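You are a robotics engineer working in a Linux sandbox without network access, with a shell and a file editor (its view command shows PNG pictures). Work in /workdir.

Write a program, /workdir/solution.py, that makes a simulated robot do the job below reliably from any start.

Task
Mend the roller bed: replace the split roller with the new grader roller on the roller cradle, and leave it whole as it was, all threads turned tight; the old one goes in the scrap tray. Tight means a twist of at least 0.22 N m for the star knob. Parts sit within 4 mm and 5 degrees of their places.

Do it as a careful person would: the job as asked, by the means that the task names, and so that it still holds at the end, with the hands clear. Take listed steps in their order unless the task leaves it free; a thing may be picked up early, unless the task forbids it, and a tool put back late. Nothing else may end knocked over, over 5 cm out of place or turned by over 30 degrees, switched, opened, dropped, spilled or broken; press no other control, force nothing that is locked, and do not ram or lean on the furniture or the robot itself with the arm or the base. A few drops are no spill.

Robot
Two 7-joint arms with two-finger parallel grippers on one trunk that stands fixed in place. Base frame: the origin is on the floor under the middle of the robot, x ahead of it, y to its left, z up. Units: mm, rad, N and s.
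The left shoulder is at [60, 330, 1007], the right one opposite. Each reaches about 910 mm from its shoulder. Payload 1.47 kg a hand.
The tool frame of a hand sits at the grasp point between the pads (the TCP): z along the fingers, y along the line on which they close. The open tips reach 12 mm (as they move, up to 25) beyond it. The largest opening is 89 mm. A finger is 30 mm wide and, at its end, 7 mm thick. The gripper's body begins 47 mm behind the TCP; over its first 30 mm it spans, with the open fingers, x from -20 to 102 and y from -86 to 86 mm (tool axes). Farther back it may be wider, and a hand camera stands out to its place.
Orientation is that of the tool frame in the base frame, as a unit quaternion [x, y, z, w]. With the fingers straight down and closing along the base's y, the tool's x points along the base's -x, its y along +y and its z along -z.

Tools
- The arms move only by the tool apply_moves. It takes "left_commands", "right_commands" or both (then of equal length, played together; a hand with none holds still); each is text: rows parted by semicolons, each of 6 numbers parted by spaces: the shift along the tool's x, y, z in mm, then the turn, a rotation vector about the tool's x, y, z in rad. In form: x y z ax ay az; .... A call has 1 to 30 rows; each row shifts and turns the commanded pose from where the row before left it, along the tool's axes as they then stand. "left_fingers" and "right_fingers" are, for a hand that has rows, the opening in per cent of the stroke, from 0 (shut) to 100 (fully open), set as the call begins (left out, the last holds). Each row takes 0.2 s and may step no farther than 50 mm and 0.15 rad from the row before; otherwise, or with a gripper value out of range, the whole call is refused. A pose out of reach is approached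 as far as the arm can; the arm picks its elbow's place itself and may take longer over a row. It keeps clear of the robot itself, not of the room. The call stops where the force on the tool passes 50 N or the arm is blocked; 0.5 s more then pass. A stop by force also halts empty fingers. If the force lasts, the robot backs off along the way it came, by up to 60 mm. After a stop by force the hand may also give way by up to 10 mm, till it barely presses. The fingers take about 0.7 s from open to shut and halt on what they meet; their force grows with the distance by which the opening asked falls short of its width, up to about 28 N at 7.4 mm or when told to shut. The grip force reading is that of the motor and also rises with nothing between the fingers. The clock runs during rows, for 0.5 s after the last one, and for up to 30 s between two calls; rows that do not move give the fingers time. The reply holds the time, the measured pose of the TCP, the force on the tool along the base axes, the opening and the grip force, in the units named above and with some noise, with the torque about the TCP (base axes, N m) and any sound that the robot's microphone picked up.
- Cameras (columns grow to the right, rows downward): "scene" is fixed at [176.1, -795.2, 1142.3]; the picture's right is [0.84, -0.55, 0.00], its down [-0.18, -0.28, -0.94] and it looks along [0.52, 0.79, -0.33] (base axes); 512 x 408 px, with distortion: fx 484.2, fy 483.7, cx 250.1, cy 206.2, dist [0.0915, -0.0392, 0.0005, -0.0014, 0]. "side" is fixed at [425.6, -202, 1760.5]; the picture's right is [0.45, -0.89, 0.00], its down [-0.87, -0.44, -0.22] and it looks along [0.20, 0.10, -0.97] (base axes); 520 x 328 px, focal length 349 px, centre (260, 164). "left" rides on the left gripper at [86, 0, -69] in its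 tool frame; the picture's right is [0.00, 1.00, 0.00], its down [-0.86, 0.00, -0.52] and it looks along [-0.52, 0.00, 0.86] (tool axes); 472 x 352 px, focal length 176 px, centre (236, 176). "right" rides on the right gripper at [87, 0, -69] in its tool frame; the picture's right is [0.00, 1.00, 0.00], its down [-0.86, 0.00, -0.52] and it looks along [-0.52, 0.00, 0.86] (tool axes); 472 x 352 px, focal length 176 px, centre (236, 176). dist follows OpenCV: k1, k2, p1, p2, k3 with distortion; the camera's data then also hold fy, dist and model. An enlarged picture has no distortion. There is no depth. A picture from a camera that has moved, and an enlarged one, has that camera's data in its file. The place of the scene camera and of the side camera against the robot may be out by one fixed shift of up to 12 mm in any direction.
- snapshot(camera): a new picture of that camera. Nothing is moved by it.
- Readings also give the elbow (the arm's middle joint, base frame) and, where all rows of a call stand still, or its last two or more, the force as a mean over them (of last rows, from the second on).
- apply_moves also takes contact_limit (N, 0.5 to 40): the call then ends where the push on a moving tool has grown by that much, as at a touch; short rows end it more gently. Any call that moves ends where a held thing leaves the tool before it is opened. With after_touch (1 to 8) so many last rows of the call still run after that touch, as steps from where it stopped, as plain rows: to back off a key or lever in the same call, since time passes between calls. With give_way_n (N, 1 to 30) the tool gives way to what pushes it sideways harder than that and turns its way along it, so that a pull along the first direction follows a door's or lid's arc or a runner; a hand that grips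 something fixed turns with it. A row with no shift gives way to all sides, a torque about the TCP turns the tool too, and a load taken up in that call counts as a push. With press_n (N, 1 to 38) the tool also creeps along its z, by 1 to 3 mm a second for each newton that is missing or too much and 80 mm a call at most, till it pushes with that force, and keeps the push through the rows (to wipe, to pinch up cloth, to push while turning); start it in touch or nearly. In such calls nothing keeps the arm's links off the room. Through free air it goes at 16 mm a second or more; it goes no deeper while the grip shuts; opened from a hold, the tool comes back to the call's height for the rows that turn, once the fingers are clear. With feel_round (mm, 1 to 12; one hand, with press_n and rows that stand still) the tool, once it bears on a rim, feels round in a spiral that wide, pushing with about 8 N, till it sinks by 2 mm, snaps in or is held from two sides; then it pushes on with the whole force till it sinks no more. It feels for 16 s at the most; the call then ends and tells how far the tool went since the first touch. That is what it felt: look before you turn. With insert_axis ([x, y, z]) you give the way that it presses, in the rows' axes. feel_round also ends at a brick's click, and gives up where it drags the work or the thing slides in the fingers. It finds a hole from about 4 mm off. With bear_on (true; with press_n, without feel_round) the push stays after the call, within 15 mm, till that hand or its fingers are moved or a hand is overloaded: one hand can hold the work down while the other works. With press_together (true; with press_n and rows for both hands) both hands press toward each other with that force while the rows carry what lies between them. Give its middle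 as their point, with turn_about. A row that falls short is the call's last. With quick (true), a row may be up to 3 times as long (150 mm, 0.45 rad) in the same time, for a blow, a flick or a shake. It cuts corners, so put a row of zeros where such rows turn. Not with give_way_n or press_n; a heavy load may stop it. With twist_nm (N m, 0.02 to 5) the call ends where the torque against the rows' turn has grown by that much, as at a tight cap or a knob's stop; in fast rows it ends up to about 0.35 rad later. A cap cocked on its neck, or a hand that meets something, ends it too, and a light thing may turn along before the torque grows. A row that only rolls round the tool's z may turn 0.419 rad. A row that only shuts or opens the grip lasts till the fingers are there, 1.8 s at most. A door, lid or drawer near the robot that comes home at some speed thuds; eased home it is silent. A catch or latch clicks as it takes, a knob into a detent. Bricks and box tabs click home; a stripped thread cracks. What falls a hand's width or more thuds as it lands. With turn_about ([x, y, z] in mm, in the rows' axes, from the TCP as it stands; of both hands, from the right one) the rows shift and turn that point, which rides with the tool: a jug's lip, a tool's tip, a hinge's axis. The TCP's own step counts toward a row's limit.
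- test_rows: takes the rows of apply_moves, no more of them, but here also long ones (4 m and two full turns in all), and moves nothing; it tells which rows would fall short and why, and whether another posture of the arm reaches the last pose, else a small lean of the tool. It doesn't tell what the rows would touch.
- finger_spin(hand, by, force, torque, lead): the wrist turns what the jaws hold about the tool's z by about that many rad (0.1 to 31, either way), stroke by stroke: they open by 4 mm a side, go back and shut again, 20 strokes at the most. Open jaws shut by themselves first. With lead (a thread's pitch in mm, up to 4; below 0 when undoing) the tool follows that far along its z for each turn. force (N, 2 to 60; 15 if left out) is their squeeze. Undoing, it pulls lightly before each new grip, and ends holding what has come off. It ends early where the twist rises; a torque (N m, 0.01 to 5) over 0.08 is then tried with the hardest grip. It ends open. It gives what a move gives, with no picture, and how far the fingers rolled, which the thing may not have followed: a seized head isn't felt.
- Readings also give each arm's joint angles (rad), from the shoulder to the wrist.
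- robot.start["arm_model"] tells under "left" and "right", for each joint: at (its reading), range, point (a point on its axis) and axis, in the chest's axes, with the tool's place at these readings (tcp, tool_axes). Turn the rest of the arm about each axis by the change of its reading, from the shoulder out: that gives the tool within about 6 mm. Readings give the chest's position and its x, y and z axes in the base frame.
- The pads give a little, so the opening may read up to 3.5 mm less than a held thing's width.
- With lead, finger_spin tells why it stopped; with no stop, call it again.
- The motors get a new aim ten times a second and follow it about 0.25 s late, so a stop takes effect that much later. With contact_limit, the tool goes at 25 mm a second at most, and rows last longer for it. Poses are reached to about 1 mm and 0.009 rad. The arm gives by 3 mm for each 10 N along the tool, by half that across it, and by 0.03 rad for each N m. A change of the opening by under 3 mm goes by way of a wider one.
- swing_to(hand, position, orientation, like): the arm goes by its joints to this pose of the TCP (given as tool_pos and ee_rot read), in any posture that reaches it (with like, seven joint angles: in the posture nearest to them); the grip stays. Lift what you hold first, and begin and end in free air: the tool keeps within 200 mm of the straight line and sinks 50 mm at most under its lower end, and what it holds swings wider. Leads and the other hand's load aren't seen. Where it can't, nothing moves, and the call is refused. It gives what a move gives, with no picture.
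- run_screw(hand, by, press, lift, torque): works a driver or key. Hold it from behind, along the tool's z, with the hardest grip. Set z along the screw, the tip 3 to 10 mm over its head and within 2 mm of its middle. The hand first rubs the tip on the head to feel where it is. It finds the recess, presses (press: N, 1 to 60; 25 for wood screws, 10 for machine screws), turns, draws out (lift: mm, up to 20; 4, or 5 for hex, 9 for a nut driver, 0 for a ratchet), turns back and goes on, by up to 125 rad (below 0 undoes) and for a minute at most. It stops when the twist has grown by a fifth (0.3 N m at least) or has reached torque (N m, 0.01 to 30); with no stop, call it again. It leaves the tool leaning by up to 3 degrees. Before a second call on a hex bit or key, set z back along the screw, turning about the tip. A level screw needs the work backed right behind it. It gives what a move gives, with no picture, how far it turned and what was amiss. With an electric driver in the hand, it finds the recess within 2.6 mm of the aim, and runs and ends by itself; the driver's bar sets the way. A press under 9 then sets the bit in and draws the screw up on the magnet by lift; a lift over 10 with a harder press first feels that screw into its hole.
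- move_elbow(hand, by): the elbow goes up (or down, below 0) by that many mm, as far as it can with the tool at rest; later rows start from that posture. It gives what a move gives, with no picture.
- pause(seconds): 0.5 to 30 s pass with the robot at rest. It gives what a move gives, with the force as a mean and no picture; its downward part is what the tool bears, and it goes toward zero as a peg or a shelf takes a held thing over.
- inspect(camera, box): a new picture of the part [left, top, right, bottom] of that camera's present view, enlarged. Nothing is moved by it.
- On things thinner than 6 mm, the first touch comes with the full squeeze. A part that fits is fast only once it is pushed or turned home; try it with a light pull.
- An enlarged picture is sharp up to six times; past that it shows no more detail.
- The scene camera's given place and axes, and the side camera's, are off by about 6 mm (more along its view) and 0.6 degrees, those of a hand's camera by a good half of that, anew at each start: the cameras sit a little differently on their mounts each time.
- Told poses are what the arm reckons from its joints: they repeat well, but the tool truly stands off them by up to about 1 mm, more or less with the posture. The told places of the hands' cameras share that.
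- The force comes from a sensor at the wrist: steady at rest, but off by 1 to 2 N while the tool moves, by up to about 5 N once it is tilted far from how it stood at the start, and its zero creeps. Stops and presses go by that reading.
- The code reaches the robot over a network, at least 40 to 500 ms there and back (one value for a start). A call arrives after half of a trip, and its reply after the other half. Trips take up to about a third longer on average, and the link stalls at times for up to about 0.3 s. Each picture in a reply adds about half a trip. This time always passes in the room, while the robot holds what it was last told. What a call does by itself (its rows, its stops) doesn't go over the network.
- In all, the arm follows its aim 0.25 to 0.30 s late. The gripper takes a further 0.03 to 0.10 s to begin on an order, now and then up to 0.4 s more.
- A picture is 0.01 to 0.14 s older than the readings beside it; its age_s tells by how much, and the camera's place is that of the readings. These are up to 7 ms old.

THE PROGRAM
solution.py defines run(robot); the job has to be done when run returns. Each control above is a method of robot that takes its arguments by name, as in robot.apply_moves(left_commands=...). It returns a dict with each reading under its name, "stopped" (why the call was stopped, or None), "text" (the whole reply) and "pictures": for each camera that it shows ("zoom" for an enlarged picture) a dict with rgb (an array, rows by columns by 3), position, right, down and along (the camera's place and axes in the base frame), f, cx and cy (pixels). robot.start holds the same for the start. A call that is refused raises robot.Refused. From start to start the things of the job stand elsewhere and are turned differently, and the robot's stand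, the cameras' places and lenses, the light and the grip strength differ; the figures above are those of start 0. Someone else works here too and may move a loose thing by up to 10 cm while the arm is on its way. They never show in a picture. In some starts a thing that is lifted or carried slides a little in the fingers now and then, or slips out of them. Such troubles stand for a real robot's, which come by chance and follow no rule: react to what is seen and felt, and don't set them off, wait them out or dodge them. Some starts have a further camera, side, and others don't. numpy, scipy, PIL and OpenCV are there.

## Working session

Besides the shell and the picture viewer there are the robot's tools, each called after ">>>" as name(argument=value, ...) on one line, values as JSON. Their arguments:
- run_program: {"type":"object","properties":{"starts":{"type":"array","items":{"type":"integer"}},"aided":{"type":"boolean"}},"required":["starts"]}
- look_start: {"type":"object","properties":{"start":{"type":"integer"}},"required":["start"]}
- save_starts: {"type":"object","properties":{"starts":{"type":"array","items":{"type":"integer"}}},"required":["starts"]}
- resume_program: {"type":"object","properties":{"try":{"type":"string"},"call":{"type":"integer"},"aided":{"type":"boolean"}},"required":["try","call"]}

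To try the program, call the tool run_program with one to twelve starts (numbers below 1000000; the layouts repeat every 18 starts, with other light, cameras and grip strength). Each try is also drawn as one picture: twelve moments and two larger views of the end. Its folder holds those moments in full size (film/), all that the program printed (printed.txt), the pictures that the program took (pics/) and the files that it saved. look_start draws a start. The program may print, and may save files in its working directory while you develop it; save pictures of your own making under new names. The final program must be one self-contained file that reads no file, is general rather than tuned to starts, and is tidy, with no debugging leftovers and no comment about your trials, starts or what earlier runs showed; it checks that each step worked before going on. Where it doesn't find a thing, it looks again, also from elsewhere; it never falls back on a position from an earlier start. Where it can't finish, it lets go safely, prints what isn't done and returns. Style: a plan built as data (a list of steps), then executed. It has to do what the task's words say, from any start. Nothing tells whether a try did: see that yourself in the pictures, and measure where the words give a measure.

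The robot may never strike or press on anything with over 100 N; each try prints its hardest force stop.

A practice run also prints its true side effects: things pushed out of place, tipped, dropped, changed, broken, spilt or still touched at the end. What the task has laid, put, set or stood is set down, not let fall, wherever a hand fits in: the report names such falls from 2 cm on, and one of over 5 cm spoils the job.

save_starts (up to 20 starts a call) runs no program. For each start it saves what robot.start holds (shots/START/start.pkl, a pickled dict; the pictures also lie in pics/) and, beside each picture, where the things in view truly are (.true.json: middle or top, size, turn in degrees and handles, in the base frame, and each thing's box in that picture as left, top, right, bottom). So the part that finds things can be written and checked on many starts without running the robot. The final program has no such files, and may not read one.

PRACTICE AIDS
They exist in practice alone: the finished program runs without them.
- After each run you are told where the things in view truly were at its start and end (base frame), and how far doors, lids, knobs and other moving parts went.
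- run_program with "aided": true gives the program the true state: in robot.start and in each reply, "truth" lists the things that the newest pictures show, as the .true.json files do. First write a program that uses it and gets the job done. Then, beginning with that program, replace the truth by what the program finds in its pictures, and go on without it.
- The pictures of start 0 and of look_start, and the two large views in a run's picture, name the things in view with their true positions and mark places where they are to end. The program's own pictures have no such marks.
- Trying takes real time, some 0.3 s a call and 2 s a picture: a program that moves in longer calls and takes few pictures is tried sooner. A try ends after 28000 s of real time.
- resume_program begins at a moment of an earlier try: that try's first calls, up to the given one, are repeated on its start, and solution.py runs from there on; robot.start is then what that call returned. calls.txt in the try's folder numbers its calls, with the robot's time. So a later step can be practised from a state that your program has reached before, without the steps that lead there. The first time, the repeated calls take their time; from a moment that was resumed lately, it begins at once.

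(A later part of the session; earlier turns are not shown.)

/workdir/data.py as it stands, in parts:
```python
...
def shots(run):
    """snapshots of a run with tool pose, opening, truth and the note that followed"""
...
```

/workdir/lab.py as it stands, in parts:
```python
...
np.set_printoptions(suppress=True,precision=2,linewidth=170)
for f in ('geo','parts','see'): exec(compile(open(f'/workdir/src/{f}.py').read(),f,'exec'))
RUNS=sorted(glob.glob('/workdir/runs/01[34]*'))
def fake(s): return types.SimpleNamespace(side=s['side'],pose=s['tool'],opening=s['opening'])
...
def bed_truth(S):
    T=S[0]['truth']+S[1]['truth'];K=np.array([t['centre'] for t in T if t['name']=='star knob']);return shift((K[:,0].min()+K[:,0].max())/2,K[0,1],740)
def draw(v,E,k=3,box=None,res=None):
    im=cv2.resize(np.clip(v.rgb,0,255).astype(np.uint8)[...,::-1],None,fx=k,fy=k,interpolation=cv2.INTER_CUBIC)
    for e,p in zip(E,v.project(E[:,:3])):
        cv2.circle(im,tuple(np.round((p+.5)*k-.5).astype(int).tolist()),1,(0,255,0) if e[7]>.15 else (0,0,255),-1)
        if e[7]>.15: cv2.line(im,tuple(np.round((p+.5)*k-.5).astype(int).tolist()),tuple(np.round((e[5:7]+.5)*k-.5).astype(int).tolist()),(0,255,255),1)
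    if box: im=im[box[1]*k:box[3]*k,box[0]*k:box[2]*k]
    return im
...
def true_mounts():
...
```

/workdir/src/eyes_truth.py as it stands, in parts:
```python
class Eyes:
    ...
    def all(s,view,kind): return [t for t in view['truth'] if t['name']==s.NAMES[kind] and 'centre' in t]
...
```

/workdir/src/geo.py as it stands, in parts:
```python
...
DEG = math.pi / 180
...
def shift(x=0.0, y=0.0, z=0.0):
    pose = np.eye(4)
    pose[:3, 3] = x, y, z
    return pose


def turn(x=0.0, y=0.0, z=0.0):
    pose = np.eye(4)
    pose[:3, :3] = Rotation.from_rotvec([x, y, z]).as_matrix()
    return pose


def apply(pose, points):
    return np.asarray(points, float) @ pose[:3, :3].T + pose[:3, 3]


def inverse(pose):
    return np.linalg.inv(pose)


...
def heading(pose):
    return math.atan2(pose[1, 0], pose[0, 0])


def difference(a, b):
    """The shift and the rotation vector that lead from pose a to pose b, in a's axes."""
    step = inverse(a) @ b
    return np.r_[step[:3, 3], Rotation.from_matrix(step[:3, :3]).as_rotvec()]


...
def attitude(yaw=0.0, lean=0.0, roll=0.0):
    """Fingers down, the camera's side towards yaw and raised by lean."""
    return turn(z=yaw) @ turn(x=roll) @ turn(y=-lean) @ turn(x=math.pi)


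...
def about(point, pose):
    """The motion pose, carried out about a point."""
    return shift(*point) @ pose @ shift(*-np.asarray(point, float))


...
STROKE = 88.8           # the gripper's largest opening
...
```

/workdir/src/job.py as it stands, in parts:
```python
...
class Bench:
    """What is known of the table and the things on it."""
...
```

View /workdir/view/m1.png

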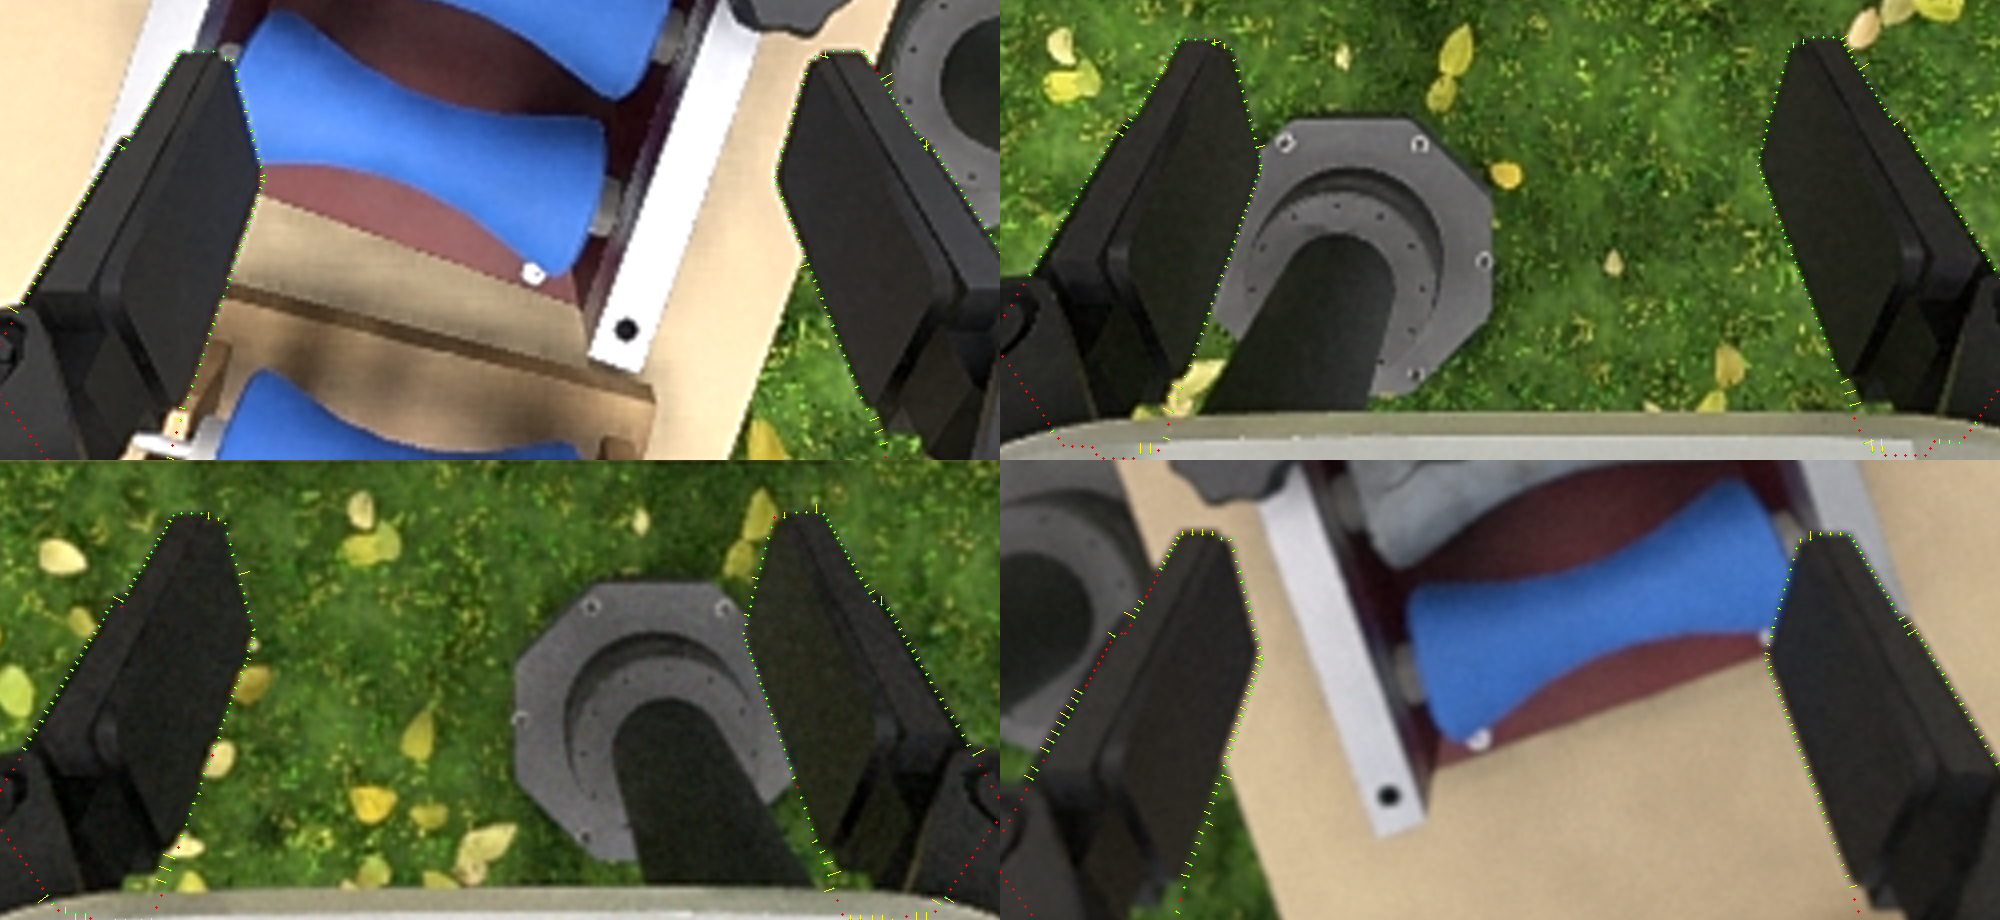

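```bash
cd /workdir && cp src/see.py /tmp/see0.py && sed -i "s#for f in ('geo','parts','see'): exec(compile(open(f'/workdir/src/{f}.py').read(),f,'exec'))#for f in ('geo','parts','see','eyes','job'): exec(compile(open(f'/workdir/src/{f}.py').read(),f,'exec'))#" lab.py && cat > src/parts.py <<'E'


# ---------------------------------------------------------------- shapes: lists of (colour, convex pieces)

WALL = 78.0                             # the bed's walls, either side of its middle
SLOTS = (-90.0, -30.0, 30.0, 90.0)      # the rollers' places along the walls
PITCH = 1.25                            # of the studs
THREAD = 7.5                            # how far a knob rises before it comes off


def block(x, y, z):
    """The corners of a box, given as its extents along x, y and z."""
    return np.array([(a, b, c) for a in x for b in y for c in z], float)


def drum(*rings, x=0.0, y=0.0):
    """An upright round piece, given as rings of (radius, z)."""
    angle = np.linspace(0, 2 * math.pi, 32, endpoint=False)
    return np.vstack([np.c_[x + r * np.cos(angle), y + r * np.sin(angle), 0 * angle + z] for r, z in rings])


def placed(pose, shape):
    return [(colour, [apply(pose, piece) for piece in pieces]) for colour, pieces in shape]


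def merged(shape):
    """The shape with all pieces of one colour in one group."""
    groups = {}
    for colour, pieces in shape:
        groups.setdefault(colour, []).extend(pieces)
    return list(groups.items())


def roller_shape(colour):
    half = [(14.5, 10), (15.9, 20), (18.3, 30), (21.0, 38), (23.4, 46), (25.3, 52), (25.4, 54.5), (24.2, 57.8)]
    rings = [(r, -s) for r, s in half[::-1]] + [(14.1, 0)] + half
    return placed(turn(y=math.pi / 2), [(colour, [drum(*pair) for pair in zip(rings, rings[1:])])])


KP = [18.0, 4.0, 15.8, -0.5, 10.0, 12.5]
def knob_shape():
    lobes = [drum((KP[1], KP[3]), (KP[1], KP[5]), x=(KP[0]-KP[1]) * math.cos(a), y=(KP[0]-KP[1]) * math.sin(a))
             for a in np.arange(7) * 2 * math.pi / 7]
    return [('dark', lobes + [drum((KP[2], KP[3]), (KP[2], KP[5])), drum((KP[4], -12.5), (KP[4], 0))])]


def hand_shape(opening):
    """What hides the view: the fingers with their links, and the gripper's body."""
    half, tip = opening / 2, 25 - 13 * (opening / STROKE) ** 3
    pieces = [block((-40, 24), (-45, 45), (-80, -46))]
    for side in (-1, 1):
        pieces.append(block((-16, 16), (side * (half - 0.5), side * (half + 12)), (-40, tip)))
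        pieces.append(np.vstack([block((-16, 17), (side * (half + 5), side * (half + 17)), (tip - 39,)),
                                 block((-16, 17), (side * (half + 5), side * 75), (-56,))]))
    return [('dark', pieces)]


OPEN_FINGERS = [('dark', [block((-x, x), (side * 44.4, side * y), (-30, tip))
                          for side in (-1, 1) for x, y, tip in ((14.6, 52, 10.5), (12, 55.4, -5.7))])]
BED_FRAME = [('red', [block((-90, 90), (-144, 144), (0, 6))]
              + [block((x - 8, x + 8), (-122, 122), (6, 50)) for x in (-WALL, WALL)])]


# ---------------------------------------------------------------- the parts

def box_points(half):
    """Points all over a box."""
    axes = [np.linspace(-h, h, 2 + int(h // 12)) for h in half]
    return np.stack(np.meshgrid(*axes), -1).reshape(-1, 3)


def hand_points(opening):
    """Points on the outside of the gripper and its camera, in the tool frame."""
    half = opening / 2
    rings = [(15, half, 25), (15, half + 7, 25), (15, half + 11, 5), (15, half + 11, -10), (15, half + 16, -20),
             (18, half + 30, -35), (20, half + 42, -47), (40, 75, -80), (45, 75, -140)]
    points = [(a * x, b * y, z) for x, y, z in rings for a in (-1, 0, 1) for b in (-1, 1)]
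    points += [(x, y, z) for x, z in ((-20, -47), (-40, -80), (40, -80)) for y in (-30, 0, 30)]
    points += [(x, y, z) for x in (65, 102) for y in (-22, 22) for z in (-47, -95)]
    return np.array(points, float)


class Part:
    """A loose thing. Its frame lies in its middle, with x along its length and z up."""
    half = ()           # half its size
    shape = ()
    period = math.pi    # the turn after which it looks the same
    width = 0.0         # between the shut fingers
    gap = 0.0           # the opening with which the fingers go round it
    lift = 0.0          # how far it goes straight up to come clear of its seat
    leans = ()          # of the hand that may hold it

    def __init__(self, name, pose=None, seat=None):
        self.name, self.seat = name, seat
        self.pose = seat if pose is None else pose
        self.seated = pose is None
        self.spot = None

    def stances(self):
        """The turns of the part that make no difference to its place, each with a cost."""
        return [(0.0, turn(z=yaw)) for yaw in (0, math.pi)]


class Knob(Part):
    half, width, gap, lift, leans = (18.0, 18.0, 12.5), 35.6, 46.0, 20.0, (0, 15, 20, 25, 30, 35)
    shape, period = knob_shape(), 2 * math.pi / 7

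    def grip(self, lean):
        return shift(z=6) @ attitude(0, lean) @ shift(z=-16)

    def stances(self):
        return [(0.0, turn(z=yaw * DEG)) for yaw in range(0, 360, 20)]


class Bar(Part):
    half, width, gap, lift, leans = (125.0, 8.0, 10.0), 16.0, 24.0, 35.0, (0, 30, 35, 40)
    shape = [('silver', [block((-125, 125), (-8, 8), (10,))]), ('hole', [drum((3.45, 10), x=x) for x in (-114, 0, 114)])]

    def grip(self, lean):
        """The fingers' lowest edge stays between the rollers' ends and above the wall."""
        if lean == 0:
            return shift(z=1) @ attitude() @ shift(z=-25)
        return shift(z=-6) @ attitude(0, lean) @ shift(15, 0, -25)

    def stances(self):
        """The pins leave the bar play enough to come off and go on slightly rolled."""
        rolls = (0, -1.5, 1.5, -3, 3, -4, 4, -5, 5, -6, 6)
        return [(12 * abs(roll), turn(z=yaw) @ about((0, 0, -10), turn(x=roll * DEG)))
                for roll in rolls for yaw in (0, math.pi)]


class Roller(Part):
    half, width, gap, lift, leans = (88.0, 25.0, 25.0), 29.4, 42.0, 25.0, (0, 10, 15, 20, 25, 30, 35, 40)
    shape = roller_shape('blue')

    def grip(self, lean):
        return attitude(0, lean) @ shift(z=-8)


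class SplitRoller(Roller):
    shape = roller_shape('grey')


class Tray(Part):
    half = (110.0, 55.0, 20.0)
    shape = [('yellow', [np.vstack([drum((10, -20), (10, 20), x=x, y=y) for x in (-100, 100) for y in (-45, 45)])])]
E
cat > src/see.py <<'E'


# ---------------------------------------------------------------- pictures

TABLE_COLOUR = np.array([215.0, 192.0, 155.0])      # pictures are balanced to make the table look like this


def ramp(value, low, high):
    return np.clip((value - low) / (high - low), 0, 1)


def likeness(rgb, colour):
    """How much pixels look like a colour, from 0 to 1."""
    red, green, blue = np.moveaxis(rgb, -1, 0) + 6
    warm, rosy, light = (red - blue) / (red + blue), (red - green) / (red + green), (red + green + blue) / 580
    neutral = ramp(warm, 0.14, 0.04) * ramp(warm, -0.25, -0.15) * ramp(rosy, -0.12, -0.07)
    return {
        'blue': lambda: ramp(warm, -0.12, -0.35),
        'red': lambda: ramp(rosy, 0.09, 0.2) * ramp(blue / green, 0.7, 0.85),
        'yellow': lambda: ramp(warm, 0.26, 0.42) * ramp(rosy, -0.02, 0.04) * ramp(blue / green, 0.7, 0.58),
        'table': lambda: ramp(abs(warm - 0.17), 0.12, 0.08) * ramp(abs(rosy - 0.055), 0.06, 0.04) * ramp(light, 0.4, 0.6),
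        'silver': lambda: neutral * ramp(light, 0.2, 0.8),
        'hole': lambda: 1 - neutral * ramp(light, 0.2, 0.8),
        'grey': lambda: neutral * ramp(light, 0.15, 0.3) * ramp(light, 1.05, 0.85),
        'dark': lambda: ramp(light, 0.9, 0.35) * ramp(abs(warm), 0.35, 0.2) * ramp(abs(rosy), 0.2, 0.1),
    }[colour]()


def paint(size, hulls):
    """A mask of the convex hulls of some sets of pixels."""
    mask = np.zeros(size, np.uint8)
    for pixels in hulls:
        cv2.fillConvexPoly(mask, cv2.convexHull(np.round(16 * pixels).astype(np.int32)), 1, shift=4)
    return mask


def sample(image, pixels):
    return cv2.remap(image, pixels.astype(np.float32), None, cv2.INTER_LINEAR)


class View:
    """A picture from a hand's camera."""

    def __init__(self, picture, arm, gain, mount):
        self.side, self.tool, self.camera = arm.side, arm.pose, arm.pose @ mount
        self.rgb = (picture['rgb'] * gain).astype(np.float32)
        self.f, self.centre = picture['f'], np.array([picture['cx'], picture['cy']]) - 0.5
        self.hand = placed(arm.pose, hand_shape(arm.opening))

    def project(self, points):
        """The pixels of points that are given in the camera's frame."""
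        return self.centre + self.f * points[..., :2] / np.maximum(points[..., 2:], 5.0)

    def clear(self, hidden=()):
        """The pixels in which neither the hand nor a further shape is in the way."""
        shape = placed(inverse(self.camera), self.hand + list(hidden))
        return 1 - paint(self.rgb.shape[:2], [self.project(piece) for _, pieces in shape for piece in pieces])

    def plan(self, colour, points, clear):
        """Whether the picture shows a colour at some points: from -0.5 to 0.5, and 0 where it cannot tell."""
        pixels = self.project(apply(inverse(self.camera), points))
        return (likeness(sample(self.rgb, pixels), colour) - 0.5) * sample(clear, pixels)

    def outline(self, pieces):
        """Points along the outline of convex pieces, with the outward normals in the picture."""
        corners, points, normals = [self.project(piece) for piece in pieces], [], []
        for piece, pixels in zip(pieces, corners):
            start = cv2.convexHull(pixels.astype(np.float32), returnPoints=False)[:, 0]
            end = np.roll(start, -1)
            side = pixels[end] - pixels[start]
            length = np.linalg.norm(side, axis=1) + 1e-9
            walk = np.interp(np.arange(0, length.sum() - 1e-6, 2.5), np.r_[0, np.cumsum(length)], np.arange(len(start) + 1))
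            index, share = walk.astype(int), walk[:, None] % 1
            first, last = piece[start[index]], piece[end[index]]
            share = share * first[:, 2:] / (share * first[:, 2:] + (1 - share) * last[:, 2:])
            points.append(first + share * (last - first))
            normals.append(side[index, ::-1] * (1, -1) / length[index, None])
        points, normals = np.vstack(points), np.vstack(normals)
        pixels = self.project(points)
        keep = np.all((pixels > 0) & (pixels < self.rgb.shape[1::-1]), axis=1)
        if keep.any():
            keep[keep] = sample(paint(self.rgb.shape[:2], corners), (pixels + 1.6 * normals)[None, keep])[0] == 0
        return points[keep], normals[keep]

    def edges(self, colour, pieces, pose, reach, clear):
        """For each visible point of an outline (pose: in the camera's frame), the colour's edge nearby.

        Gives rows of: the point, its normal, the edge's pixel and how sure the edge is."""
        points, normals = self.outline([apply(pose, piece) for piece in pieces])
        if not len(points):
            return np.zeros((0, 8))
        offsets = np.arange(-reach - 2.5, reach + 2.6, 0.5)
        pixels, middle = self.project(points), len(offsets) // 2
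        lines = pixels[:, None] + offsets[:, None] * normals[:, None]
        rgb, free = sample(self.rgb, lines), sample(clear, lines)
        like, slope = likeness(rgb, colour), np.linalg.norm(rgb[:, 2:] - rgb[:, :-2], axis=-1)
        before, here, after = slope[:, 3:-5], slope[:, 4:-4], slope[:, 5:-3]
        sure = ramp(like[:, 1:-9] - like[:, 9:-1], 0, 0.6) * ramp(here, 3, 15) * free[:, :-10] * free[:, 10:]
        sure *= (here >= before) & (here > after)
        best = np.arange(len(points)), np.argmax(sure * np.sqrt(here) / (1 + (offsets[5:-5] / reach) ** 2), axis=1)
        peak = 0.25 * (before - after)[best] / np.minimum((before + after - 2 * here)[best], -1e-6)
        found = pixels + (offsets[5:-5][best[1]] + np.clip(peak, -0.25, 0.25))[:, None] * normals
        rows = np.c_[apply(inverse(pose), points), normals, found, sure[best]]
        return rows[free[:, middle - 5] & free[:, middle + 5] > 0]

    def misfit(self, edges, pose):
        """How many pixels an outline at this pose lies off its edges."""
        return np.sum((self.project(apply(pose, edges[:, :3])) - edges[:, 5:7]) * edges[:, 3:5], axis=1)

    def support(self, shape, pose, clear):
        """The share of a shape's outline that the picture bears out; a glimpse counts for little."""
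        shares, pose = [], inverse(self.camera) @ pose
        for colour, pieces in shape:
            edges = self.edges(colour, pieces, pose, 2.5, clear)
            agreed = edges[:, 7] * np.exp(-(self.misfit(edges, pose) / 1.3) ** 2)
            shares.append(agreed.sum() / (len(edges) + (3 if colour == 'hole' else 12)))
        return float(np.prod(shares) ** (1 / len(shares)))


def small(step):
    """A pose from a shift and a rotation vector."""
    return shift(*step[:3]) @ turn(*step[3:])


def adjust(targets, place, spread, reaches):
    """The step that lays outlines on the pictures' edges, each number kept near 0 according to its spread.

    The targets are (view, shape, clear); place(step) gives their poses in their cameras' frames."""
    spread = np.asarray(spread, float)
    x = np.zeros(len(spread))
    for reach in reaches:
        edges = [np.vstack([view.edges(*group, pose, reach, clear) for group in shape])
                 for (view, shape, clear), pose in zip(targets, place(x * spread))]

        def misfit(x):
            return np.concatenate([target[0].misfit(rows, pose)
                                   for target, rows, pose in zip(targets, edges, place(x * spread))])
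        slopes = np.column_stack([(misfit(x + 0.01 * unit) - misfit(x)) / 0.01 for unit in np.eye(len(x))])
        base, sure = misfit(x) - slopes @ x, np.concatenate([rows[:, 7] for rows in edges])
        for scale in np.geomspace(reach, reach / 4, 8):
            weighted = slopes.T * sure / (1 + ((base + slopes @ x) / scale) ** 2) ** 2
            x = np.linalg.solve(weighted @ slopes + np.eye(len(x)), -weighted @ base)
    return x * spread


def refine(view, shape, pose, spread, clear, reaches=(8, 5, 2.5, 2.5)):
    """A pose fitted to a picture, and how well the picture bears it out: (support, pose)."""
    seen = inverse(view.camera) @ pose
    pose = pose @ small(adjust([(view, shape, clear)], lambda step: [seen @ small(step)], spread, reaches))
    return view.support(shape, pose, clear), pose


def ground(cell):
    """A grid over the floor in front of the robot."""
    return np.stack(np.meshgrid(np.arange(300, 1100, cell), np.arange(-800, 800, cell), 0.0, indexing='ij'), -1)[:, :, 0]


def candidates(sights, shape, height, yaws, cell=2.5, count=3, region=True):
    """Where the (view, clear) pairs show a shape's colours as from above: [(score, pose)], best first."""
    grid, shape = ground(cell), merged(shape)
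    plans = [sum(view.plan(colour, grid + (0, 0, height + np.vstack(pieces)[:, 2].mean()), clear) for view, clear in sights)
             for colour, pieces in shape]
    radius = int(max(np.linalg.norm(np.vstack(pieces)[:, :2], axis=1).max() for _, pieces in shape) / cell) + 5
    scores = np.zeros((len(yaws), *grid.shape[:2]), np.float32)
    for score, yaw in zip(scores, yaws):
        for plan, (_, pieces) in zip(plans, placed(turn(z=yaw), shape)):
            inside = paint((2 * radius + 1,) * 2, [radius + piece[:, 1::-1] / cell for piece in pieces])
            border = cv2.dilate(inside, np.ones((5, 5), np.uint8)) - inside
            score += cv2.filter2D(plan.astype(np.float32), -1, inside / inside.sum() - border / border.sum())
    best, found = scores.max(axis=0) * region, []
    for _ in range(count):
        row, column = np.unravel_index(np.argmax(best), best.shape)
        pose = shift(*grid[row, column, :2], height) @ turn(z=yaws[np.argmax(scores[:, row, column])])
        found.append((float(best[row, column]), pose))
        cv2.circle(best, (int(column), int(row)), int(14 / cell), -1, -1)
    return found
E
cat > src/eyes.py <<'E'


# ---------------------------------------------------------------- seeing

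FLAT = (15, 15, 0, 0, 0, 0.2)       # the spread of a thing that lies on a level support


class Eyes:
    """Finds the bed and the parts in the pictures of the hands' cameras."""

    def __init__(self, robot, bench):
        self.robot, self.bench = robot, bench
        self.gains, self.mounts = {}, {}

    def look(self, arm):
        picture = self.robot.snapshot(camera=arm.side)['pictures'][arm.side]
        if arm.side not in self.mounts:
            told = shift(*picture['position'])
            told[:3, :3] = Rotation.from_matrix(np.c_[picture['right'], picture['down'], picture['along']]).as_matrix()
            self.mounts[arm.side] = inverse(arm.pose) @ told
        if arm.side not in self.gains:
            table = picture['rgb'][likeness(picture['rgb'].astype(float), 'table') > 0.5]
            if len(table) > 5000:
                self.gains[arm.side] = TABLE_COLOUR / np.median(table, axis=0)
        return View(picture, arm, self.gains.get(arm.side, 1.0), self.mounts[arm.side])

    @staticmethod
    def whole_bed(slot):
        """The shape of the assembled bed, with the split roller in a slot."""
        shape = []
        for v in SLOTS:
            shape += placed(shift(0, v, 45), SplitRoller.shape if v == slot else Roller.shape)
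        for u in (-WALL, WALL):
            shape += placed(shift(u, 0, 60) @ turn(z=math.pi / 2), Bar.shape[:1])
            shape += placed(shift(u, 0, 82.5), [('dark', [drum((17, 0), (17, 12.5))])])
        return merged(shape)

    def find_bed(self, views):
        """Find the bed roughly, at whatever height the table has; tells whether it is there."""
        sights, found = [(view, view.clear()) for view in views], []
        for height in range(650, 851, 25):
            for slot in SLOTS[:2]:
                score, pose = candidates(sights, self.whole_bed(slot), height, np.arange(0, 360, 15) * DEG, 6, 1)[0]
                found.append((score, slot, pose))
        _, slot, pose = max(found, key=lambda entry: entry[0])
        if abs(heading(pose)) > math.pi / 2:
            slot, pose = -slot, pose @ turn(z=math.pi)
        shape = self.whole_bed(slot) + BED_FRAME
        pose = pose @ small(adjust([(view, shape, clear) for view, clear in sights],
                                   lambda step: [inverse(view.camera) @ pose @ small(step) for view in views],
                                   (15, 15, 20, 0, 0, 0.2), (10, 7, 5, 4)))
        self.bench.bed, self.bench.slot = pose, slot
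        return max(refine(view, shape[:1], pose, (8, 8, 8, 0, 0, 0.02), clear)[0] for view, clear in sights)

    def calibrate(self, views):
        """Fit the bed's place and the cameras' mounts to views of the bed and of the open fingers."""
        bench, sides = self.bench, sorted(self.mounts)
        shape = [group for group in self.whole_bed(bench.slot) if group[0] in ('blue', 'silver')] + BED_FRAME
        targets = [target for view in views for target in
                   ((view, shape, view.clear()), (view, OPEN_FINGERS, np.ones(view.rgb.shape[:2], np.uint8)))]

        def unpack(step):
            return bench.bed @ small(step[:6]), {side: self.mounts[side] @ small(step[6 * k:6 * k + 6])
                                                 for k, side in enumerate(sides, 1)}

        def place(step):
            bed, mounts = unpack(step)
            return [pose for view in views for pose in (inverse(view.tool @ mounts[view.side]) @ bed, inverse(mounts[view.side]))]
        spread = (10, 10, 10, 0, 0, 0.05) + (4, 4, 6, 0.006, 0.006, 0.006) * len(sides)
        bench.bed, self.mounts = unpack(adjust(targets, place, spread, (20, 12, 8, 5, 2.5, 2.5)))
        for view in views:
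            view.camera = view.tool @ self.mounts[view.side]
        return [view.support(shape[:1], bench.bed, view.clear()) for view in views]
E
cat > /tmp/t5.py <<'E'
exec(open('/workdir/lab.py').read())
M=true_mounts()
class Rob:
    def snapshot(s,camera): return {'pictures':{camera:picture(s.s)}}
def look(e,s): e.robot.s=s;return e.look(fake(s))
EY={}
for r in RUNS:
    S=shots(r);B=bed_truth(S);e=Eyes(Rob(),Bench());V=[look(e,s) for s in S[:8]];t=time.time()
    sup=e.find_bed(V[:2]);t1=time.time()-t;d0=difference(B,e.bench.bed)*[1,1,1,57,57,57];t=time.time()
    sups=e.calibrate(V)
    print(r[-7:],e.bench.slot,round(sup,2),d0[[0,1,2,5]],'->',(difference(B,e.bench.bed)*[1,1,1,57,57,57])[[0,1,2,5]],'min sup',round(min(sups),2),'%.1f %.1f'%(t1,time.time()-t),*[(apply(e.mounts[k]@inverse(M[r,k][0]),(0,0,30))-(0,0,30)) for k in('left','right')])
    EY[r]=e.mounts,e.gains,e.bench.bed
pickle.dump(EY,open('/tmp/eyes.pkl','wb'))
E
python3 /tmp/t5.py
```

```text
start14 -30.0 0.82 [-8.8  -2.79 -4.95  0.47] -> [-0.09 -0.11 -0.11 -0.  ] min sup 0.79 3.6 0.6 [-0.29  0.23  0.09] [-0.13  0.09 -0.08]
_start7 -30.0 0.84 [ 5.63  7.21 -1.92  0.44] -> [-0.08  1.09  0.31  0.03] min sup 0.44 3.6 0.6 [-0.16 -0.58 -0.39] [-0.4   0.08 -0.07]
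start19 -30.0 0.83 [-2.99 -1.26 -4.6   0.23] -> [-0.55 -0.92 -0.4  -0.1 ] min sup 0.65 3.7 0.6 [-1.44  0.57  0.34] [-0.01  0.53  0.36]
start20 -30.0 0.83 [ 2.81  4.72 -2.94 -0.07] -> [ 0.    0.22 -0.18 -0.11] min sup 0.69 3.6 0.6 [-0.36 -0.36  0.25] [0.03 0.22 0.18]
start21 -30.0 0.83 [ 4.79 -0.61 -4.77  0.41] -> [-0.03 -0.16 -0.06 -0.03] min sup 0.72 3.7 0.6 [-0.19 -0.26  0.13] [-0.17 -0.09 -0.02]
start22 -30.0 0.83 [-1.5   2.71 -2.15  0.12] -> [-0.11 -0.16 -0.38 -0.12] min sup 0.79 3.7 0.6 [-0.34 -0.    0.18] [-0.32  0.25  0.45]
start24 -30.0 0.79 [-1.13  4.46  5.22  0.21] -> [ 0.12 -0.65 -0.2  -0.06] min sup 0.73 3.6 0.6 [ 0.   -0.17  0.34] [ 0.1   0.17 -0.01]
start26 -30.0 0.81 [ 0.28 -0.71  1.59 -0.04] -> [-0.19 -0.09 -0.1  -0.03] min sup 0.75 3.7 0.6 [-0.55 -0.19  0.08] [-0.3  -0.06  0.05]
start27 -30.0 0.81 [-1.35  5.11  1.71  0.11] -> [-0.27  0.34 -0.01 -0.11] min sup 0.78 3.7 0.6 [-0.58  0.01  0.04] [-0.64 -0.16 -0.05]
start28 -30.0 0.83 [-2.88 -0.16  1.34  0.1 ] -> [ 0.15 -0.5  -0.12 -0.08] min sup 0.71 3.7 0.6 [-0.07 -0.02  0.12] [ 0.09  0.03 -0.01]
start30 -30.0 0.83 [-1.12  3.73 -0.82  0.04] -> [0.22 0.09 0.2  0.02] min sup 0.8 3.7 0.6 [-0.02 -0.05 -0.06] [ 0.23 -0.01 -0.32]
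start31 -30.0 0.84 [-0.1  -1.39 -3.08 -0.18] -> [ 0.02  0.06  0.3  -0.  ] min sup 0.67 3.8 0.6 [-0.15 -0.16 -0.34] [-0.85  0.15 -0.04]
start33 -30.0 0.83 [ 0.72  0.66 -2.87  0.27] -> [ 0.22 -0.16 -0.26  0.03] min sup 0.8 3.8 0.6 [ 0.19 -0.09  0.26] [-0.34 -0.21  0.29]
start35 -30.0 0.81 [ 0.63 -1.65  0.02 -0.07] -> [-0.02 -0.31 -0.06 -0.15] min sup 0.72 4.1 0.7 [-0.25  0.05  0.08] [-0.18  0.    0.02]
```

```bash
cd /workdir && cat >> lab.py <<'E'
NAMES={'knob':(Knob,'star knob'),'bar':(Bar,'keeper bar'),'new':(Roller,'grader roller'),'split':(SplitRoller,'split roller')}
def looks(r,kind,zoom=None):
    """(shot, truth pose, held, name, truth entry, others)"""
    S=shots(r);cls,tn=NAMES[kind]
    for i,s in enumerate(S):
        if s['says'] and s['says'][0].startswith('look') and kind in s['says'][0].split('[')[0]:
            p=np.array(json.loads(s['says'][0][s['says'][0].index('['):]));T=[t for t in s['truth'] if t['name']==tn]
            if not T: continue
            t=min(T,key=lambda t:np.linalg.norm(t['centre']-p));held=abs(s['opening']-cls.width)<2.5
            P=lambda t:shift(*t['centre'])@turn(z=(t['yaw']+(0 if kind=='bar' else 90))*DEG)
            if np.linalg.norm(t['centre']-p)>30: continue
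            yield (S[i+1] if zoom else s),P(t),held,s['says'][0].split('[')[0][5:-1],t,[P(o) for o in T if o is not t]
E
cat > /tmp/t6.py <<'E'
exec(open('/workdir/lab.py').read())
M=true_mounts();V=[]
for r in RUNS[::2]:
    for s,P,held,name,t,_ in looks(r,'knob',True):
        if t['tilt']>1: continue
        m,g=M[r,s['side']];v=View(picture(s),fake(s),g,m);v.cl=v.clear();v.held=held
        sp=(3,3,.7,0.01,0.01,.5)
        v.sup,v.P=max((refine(v,knob_shape(),P@turn(z=a),sp,v.cl,(12,8,4,2.5)) for a in(0,.3,.6)),key=lambda x:x[0]);v.P0=P;V.append(v)
print(len(V),np.array([v.sup for v in V]))
def score():
    c=0;n=0
    for v in V:
        rel=inverse(v.camera)@v.P;E=v.edges(*knob_shape()[0],rel,4,v.cl);m=v.misfit(E,rel);c+=np.sum(E[:,7]*np.log1p((m/1)**2));n+=E[:,7].sum()
    return c/n
def tune(P,idx,d=.25):
    for i in idx:
        p=P[i];c=[]
        for k in(-1,0,1): P[i]=p+k*d;c.append(score())
        den=c[0]+c[2]-2*c[1];P[i]=p+d*(np.clip(.5*(c[0]-c[2])/den,-2,2) if den>0 else 2*np.sign(c[0]-c[2]))
    print(np.array(P),score())
for i in range(8):
    tune(KP,range(5))
    for v in V: v.sup,v.P=refine(v,knob_shape(),shift(*v.P0[:3,3])@turn(z=heading(v.P)),(3,3,.3,0.01,0.01,.5),v.cl,(8,4,2.5))
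print(np.array([v.sup for v in V]));D=np.array([v.P[:3,3]-v.P0[:3,3] for v in V]);print(D.mean(0),D.std(0))
def dr(v):
    rel=inverse(v.camera)@v.P;E=v.edges(*knob_shape()[0],rel,4,v.cl);E[:,:3]=apply(rel,E[:,:3]);return draw(v,E,1)
grid([dr(v) for v in V[:16]],4)
E
time python3 /tmp/t6.py
```

```text
56 [0.45 0.46 0.48 0.37 0.41 0.46 0.44 0.46 0.36 0.47 0.43 0.42 0.44 0.44 0.45 0.45 0.45 0.31 0.41 0.49 0.37 0.3  0.44 0.35 0.41 0.26 0.37 0.46 0.38 0.35 0.47 0.39 0.4
 0.35 0.37 0.45 0.39 0.35 0.43 0.4  0.47 0.32 0.35 0.43 0.37 0.38 0.46 0.38 0.44 0.35 0.46 0.36 0.37 0.46 0.36 0.44]
[17.97  4.5  15.71  0.   10.07 12.5 ] 0.7570351725662198
[17.81  5.   15.65  0.5  10.14 12.5 ] 0.800596588445977
[17.73  5.23 15.56  0.7  10.07 12.5 ] 0.6587586922883876
[17.67  5.32 15.52  1.2   9.78 12.5 ] 0.5902808819974991
[17.62  5.38 15.48  1.59  9.57 12.5 ] 0.508464066294014
[17.59  5.44 15.46  1.84  9.38 12.5 ] 0.4706246142495732
[17.58  5.48 15.45  2.    9.13 12.5 ] 0.4554035672407599
[17.57  5.51 15.45  2.11  9.01 12.5 ] 0.4442003288791561
[0.61 0.59 0.66 0.51 0.55 0.63 0.7  0.69 0.5  0.62 0.59 0.56 0.61 0.58 0.61 0.6  0.6  0.43 0.53 0.68 0.46 0.41 0.63 0.5  0.68 0.38 0.51 0.62 0.57 0.49 0.58 0.51 0.63
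 0.5  0.49 0.61 0.59 0.47 0.59 0.49 0.69 0.39 0.49 0.59 0.58 0.56 0.59 0.45 0.67 0.49 0.62 0.51 0.51 0.61 0.51 0.68]
[ 0.49  0.02 -0.22] [0.7  0.78 0.37]
real	0m20.282s
user	0m20.208s
sys	0m0.110s
```

View /workdir/view/m1.png

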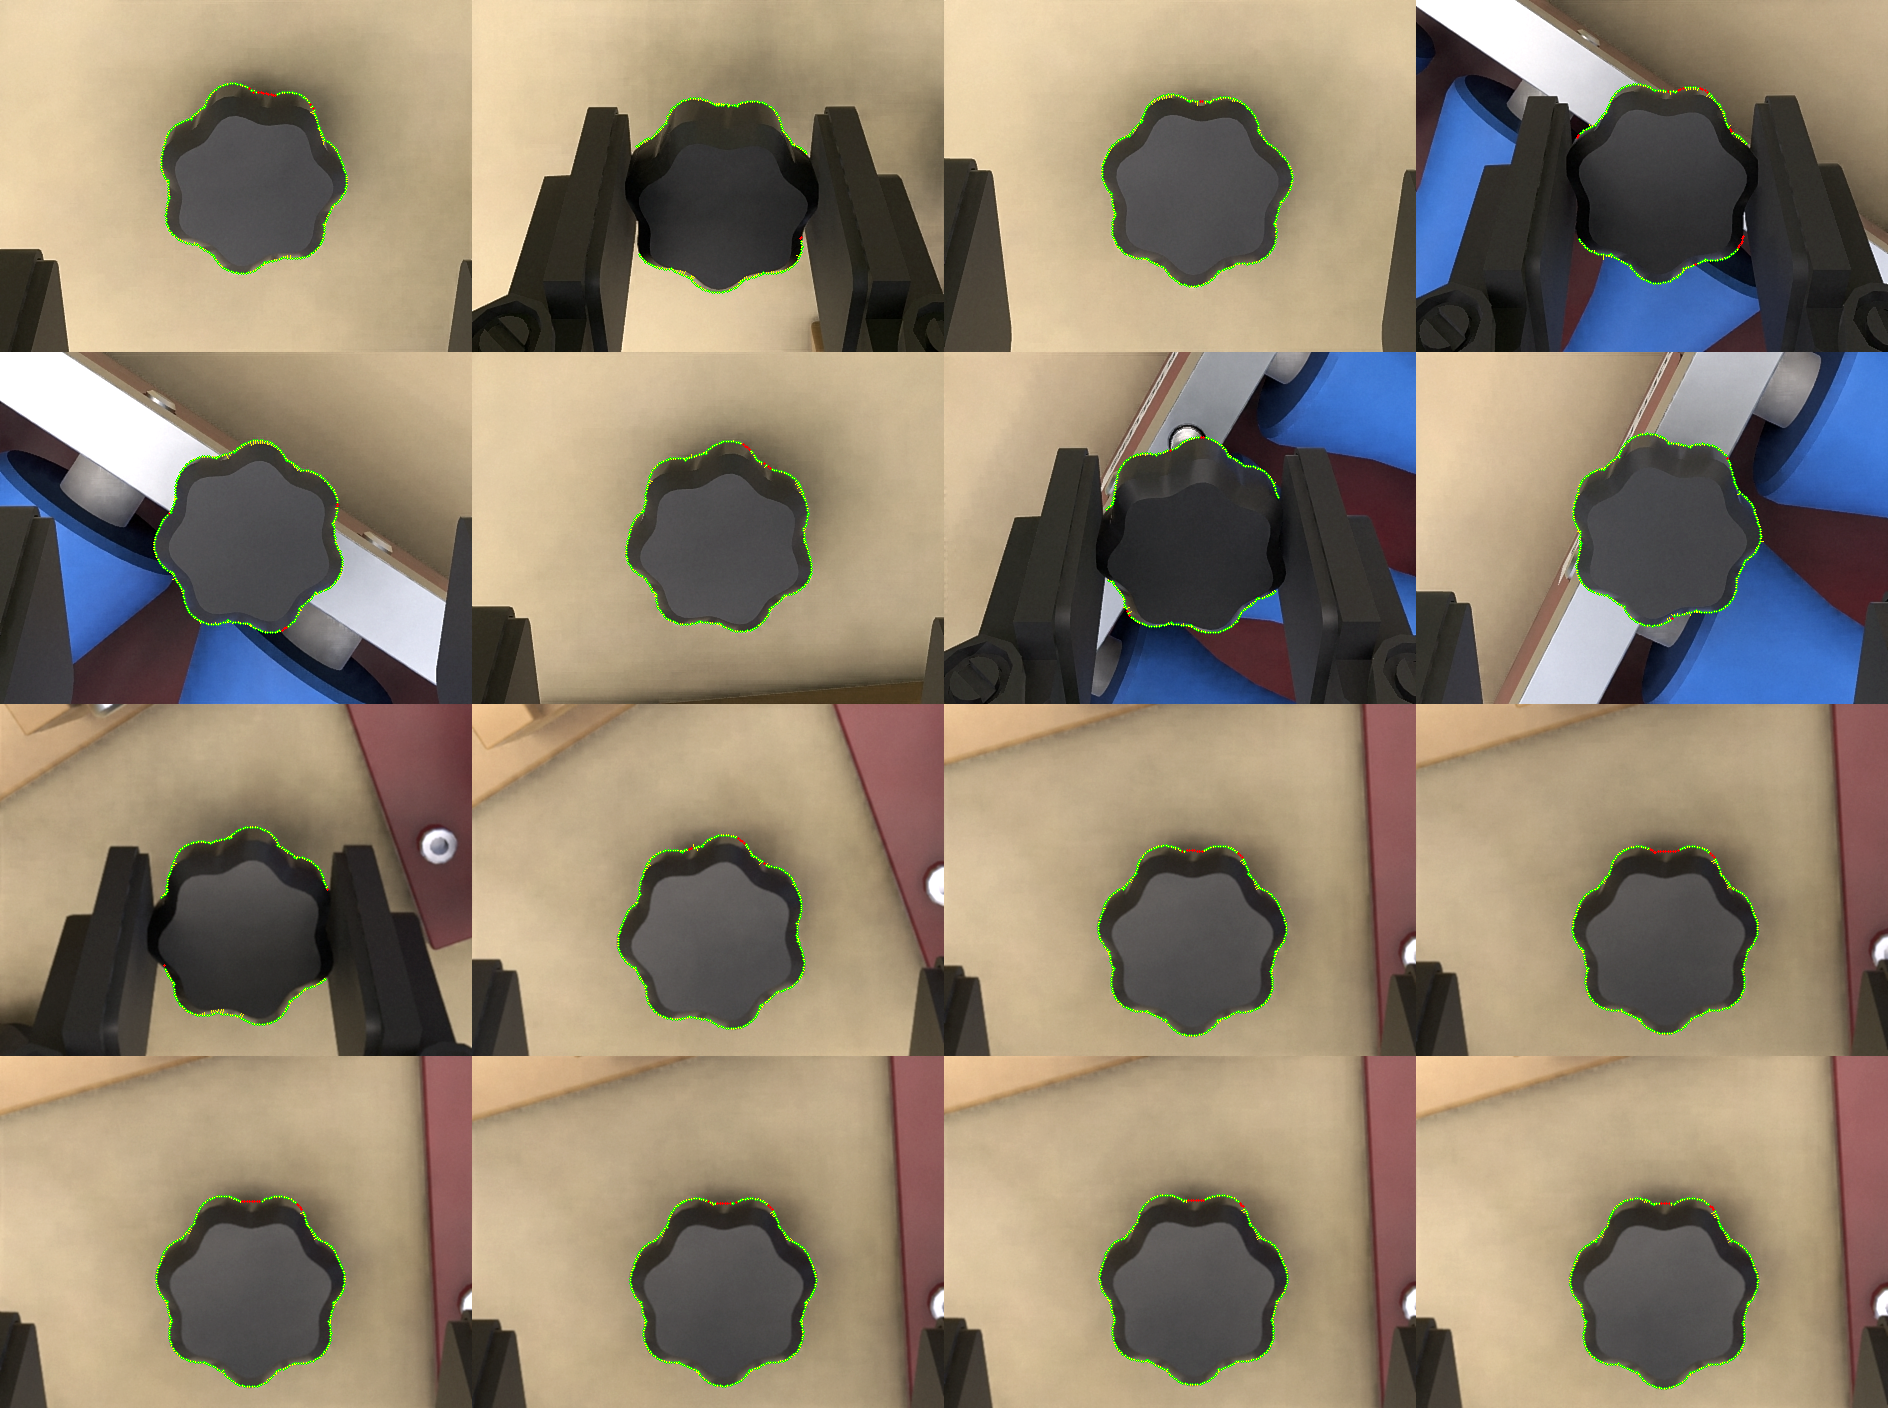

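```bash
cd /workdir && python3 - <<'E'
s=open('src/parts.py').read()
a=s.index('KP = [');b=s.index('def hand_shape')
s=s[:a]+'''KP = [17.9, 5.5, 15.7, 2.5, 9.5, 10.3, 2.1]
def knob_shape():
    def bevelled(radius, **middle):
        return drum((radius - KP[6], KP[3]-2), (radius, KP[3]), (radius, KP[5]), (radius - KP[6], 12.5), **middle)
    lobes = [bevelled(KP[1], x=(KP[0]-KP[1]) * math.cos(a), y=(KP[0]-KP[1]) * math.sin(a)) for a in np.arange(7) * 2 * math.pi / 7]
    return [('dark', lobes + [bevelled(KP[2]), drum((KP[4], -12.5), (KP[4], 1))])]


'''+s[b:]
open('src/parts.py','w').write(s)
s=open('/tmp/t6.py').read()
s=s.replace("tune(KP,range(5))","tune(KP,range(7))").replace("RUNS[::2]","RUNS[1::2]")
open('/tmp/t6.py','w').write(s)
E
python3 /tmp/t6.py | tail -9
```

```text
[17.93  5.83 15.84  1.49  9.84 10.33  1.49] 0.4967429168266716
[17.91  5.84 15.83  1.29  9.95 10.37  1.48] 0.46220407782495115
[17.89  5.83 15.81  1.13 10.03 10.39  1.49] 0.4441920907628127
[17.87  5.81 15.79  0.98 10.13 10.42  1.5 ] 0.4262994782073354
[17.86  5.78 15.77  0.86 10.21 10.44  1.52] 0.41627757736785975
[17.85  5.78 15.76  0.77 10.29 10.45  1.55] 0.4065621557305896
[0.59 0.56 0.58 0.59 0.5  0.5  0.52 0.57 0.65 0.68 0.61 0.52 0.62 0.64 0.46 0.59 0.69 0.68 0.61 0.71 0.67 0.61 0.58 0.6  0.61 0.66 0.61 0.55 0.61 0.58 0.53 0.57 0.64
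 0.65 0.66 0.72 0.61 0.57 0.6  0.56 0.64 0.67 0.68 0.63 0.6  0.47 0.59 0.5  0.56 0.65 0.69 0.49 0.47 0.54 0.49 0.46 0.59 0.58 0.62]
[ 0.19  0.11 -0.23] [0.42 0.71 0.28]
```

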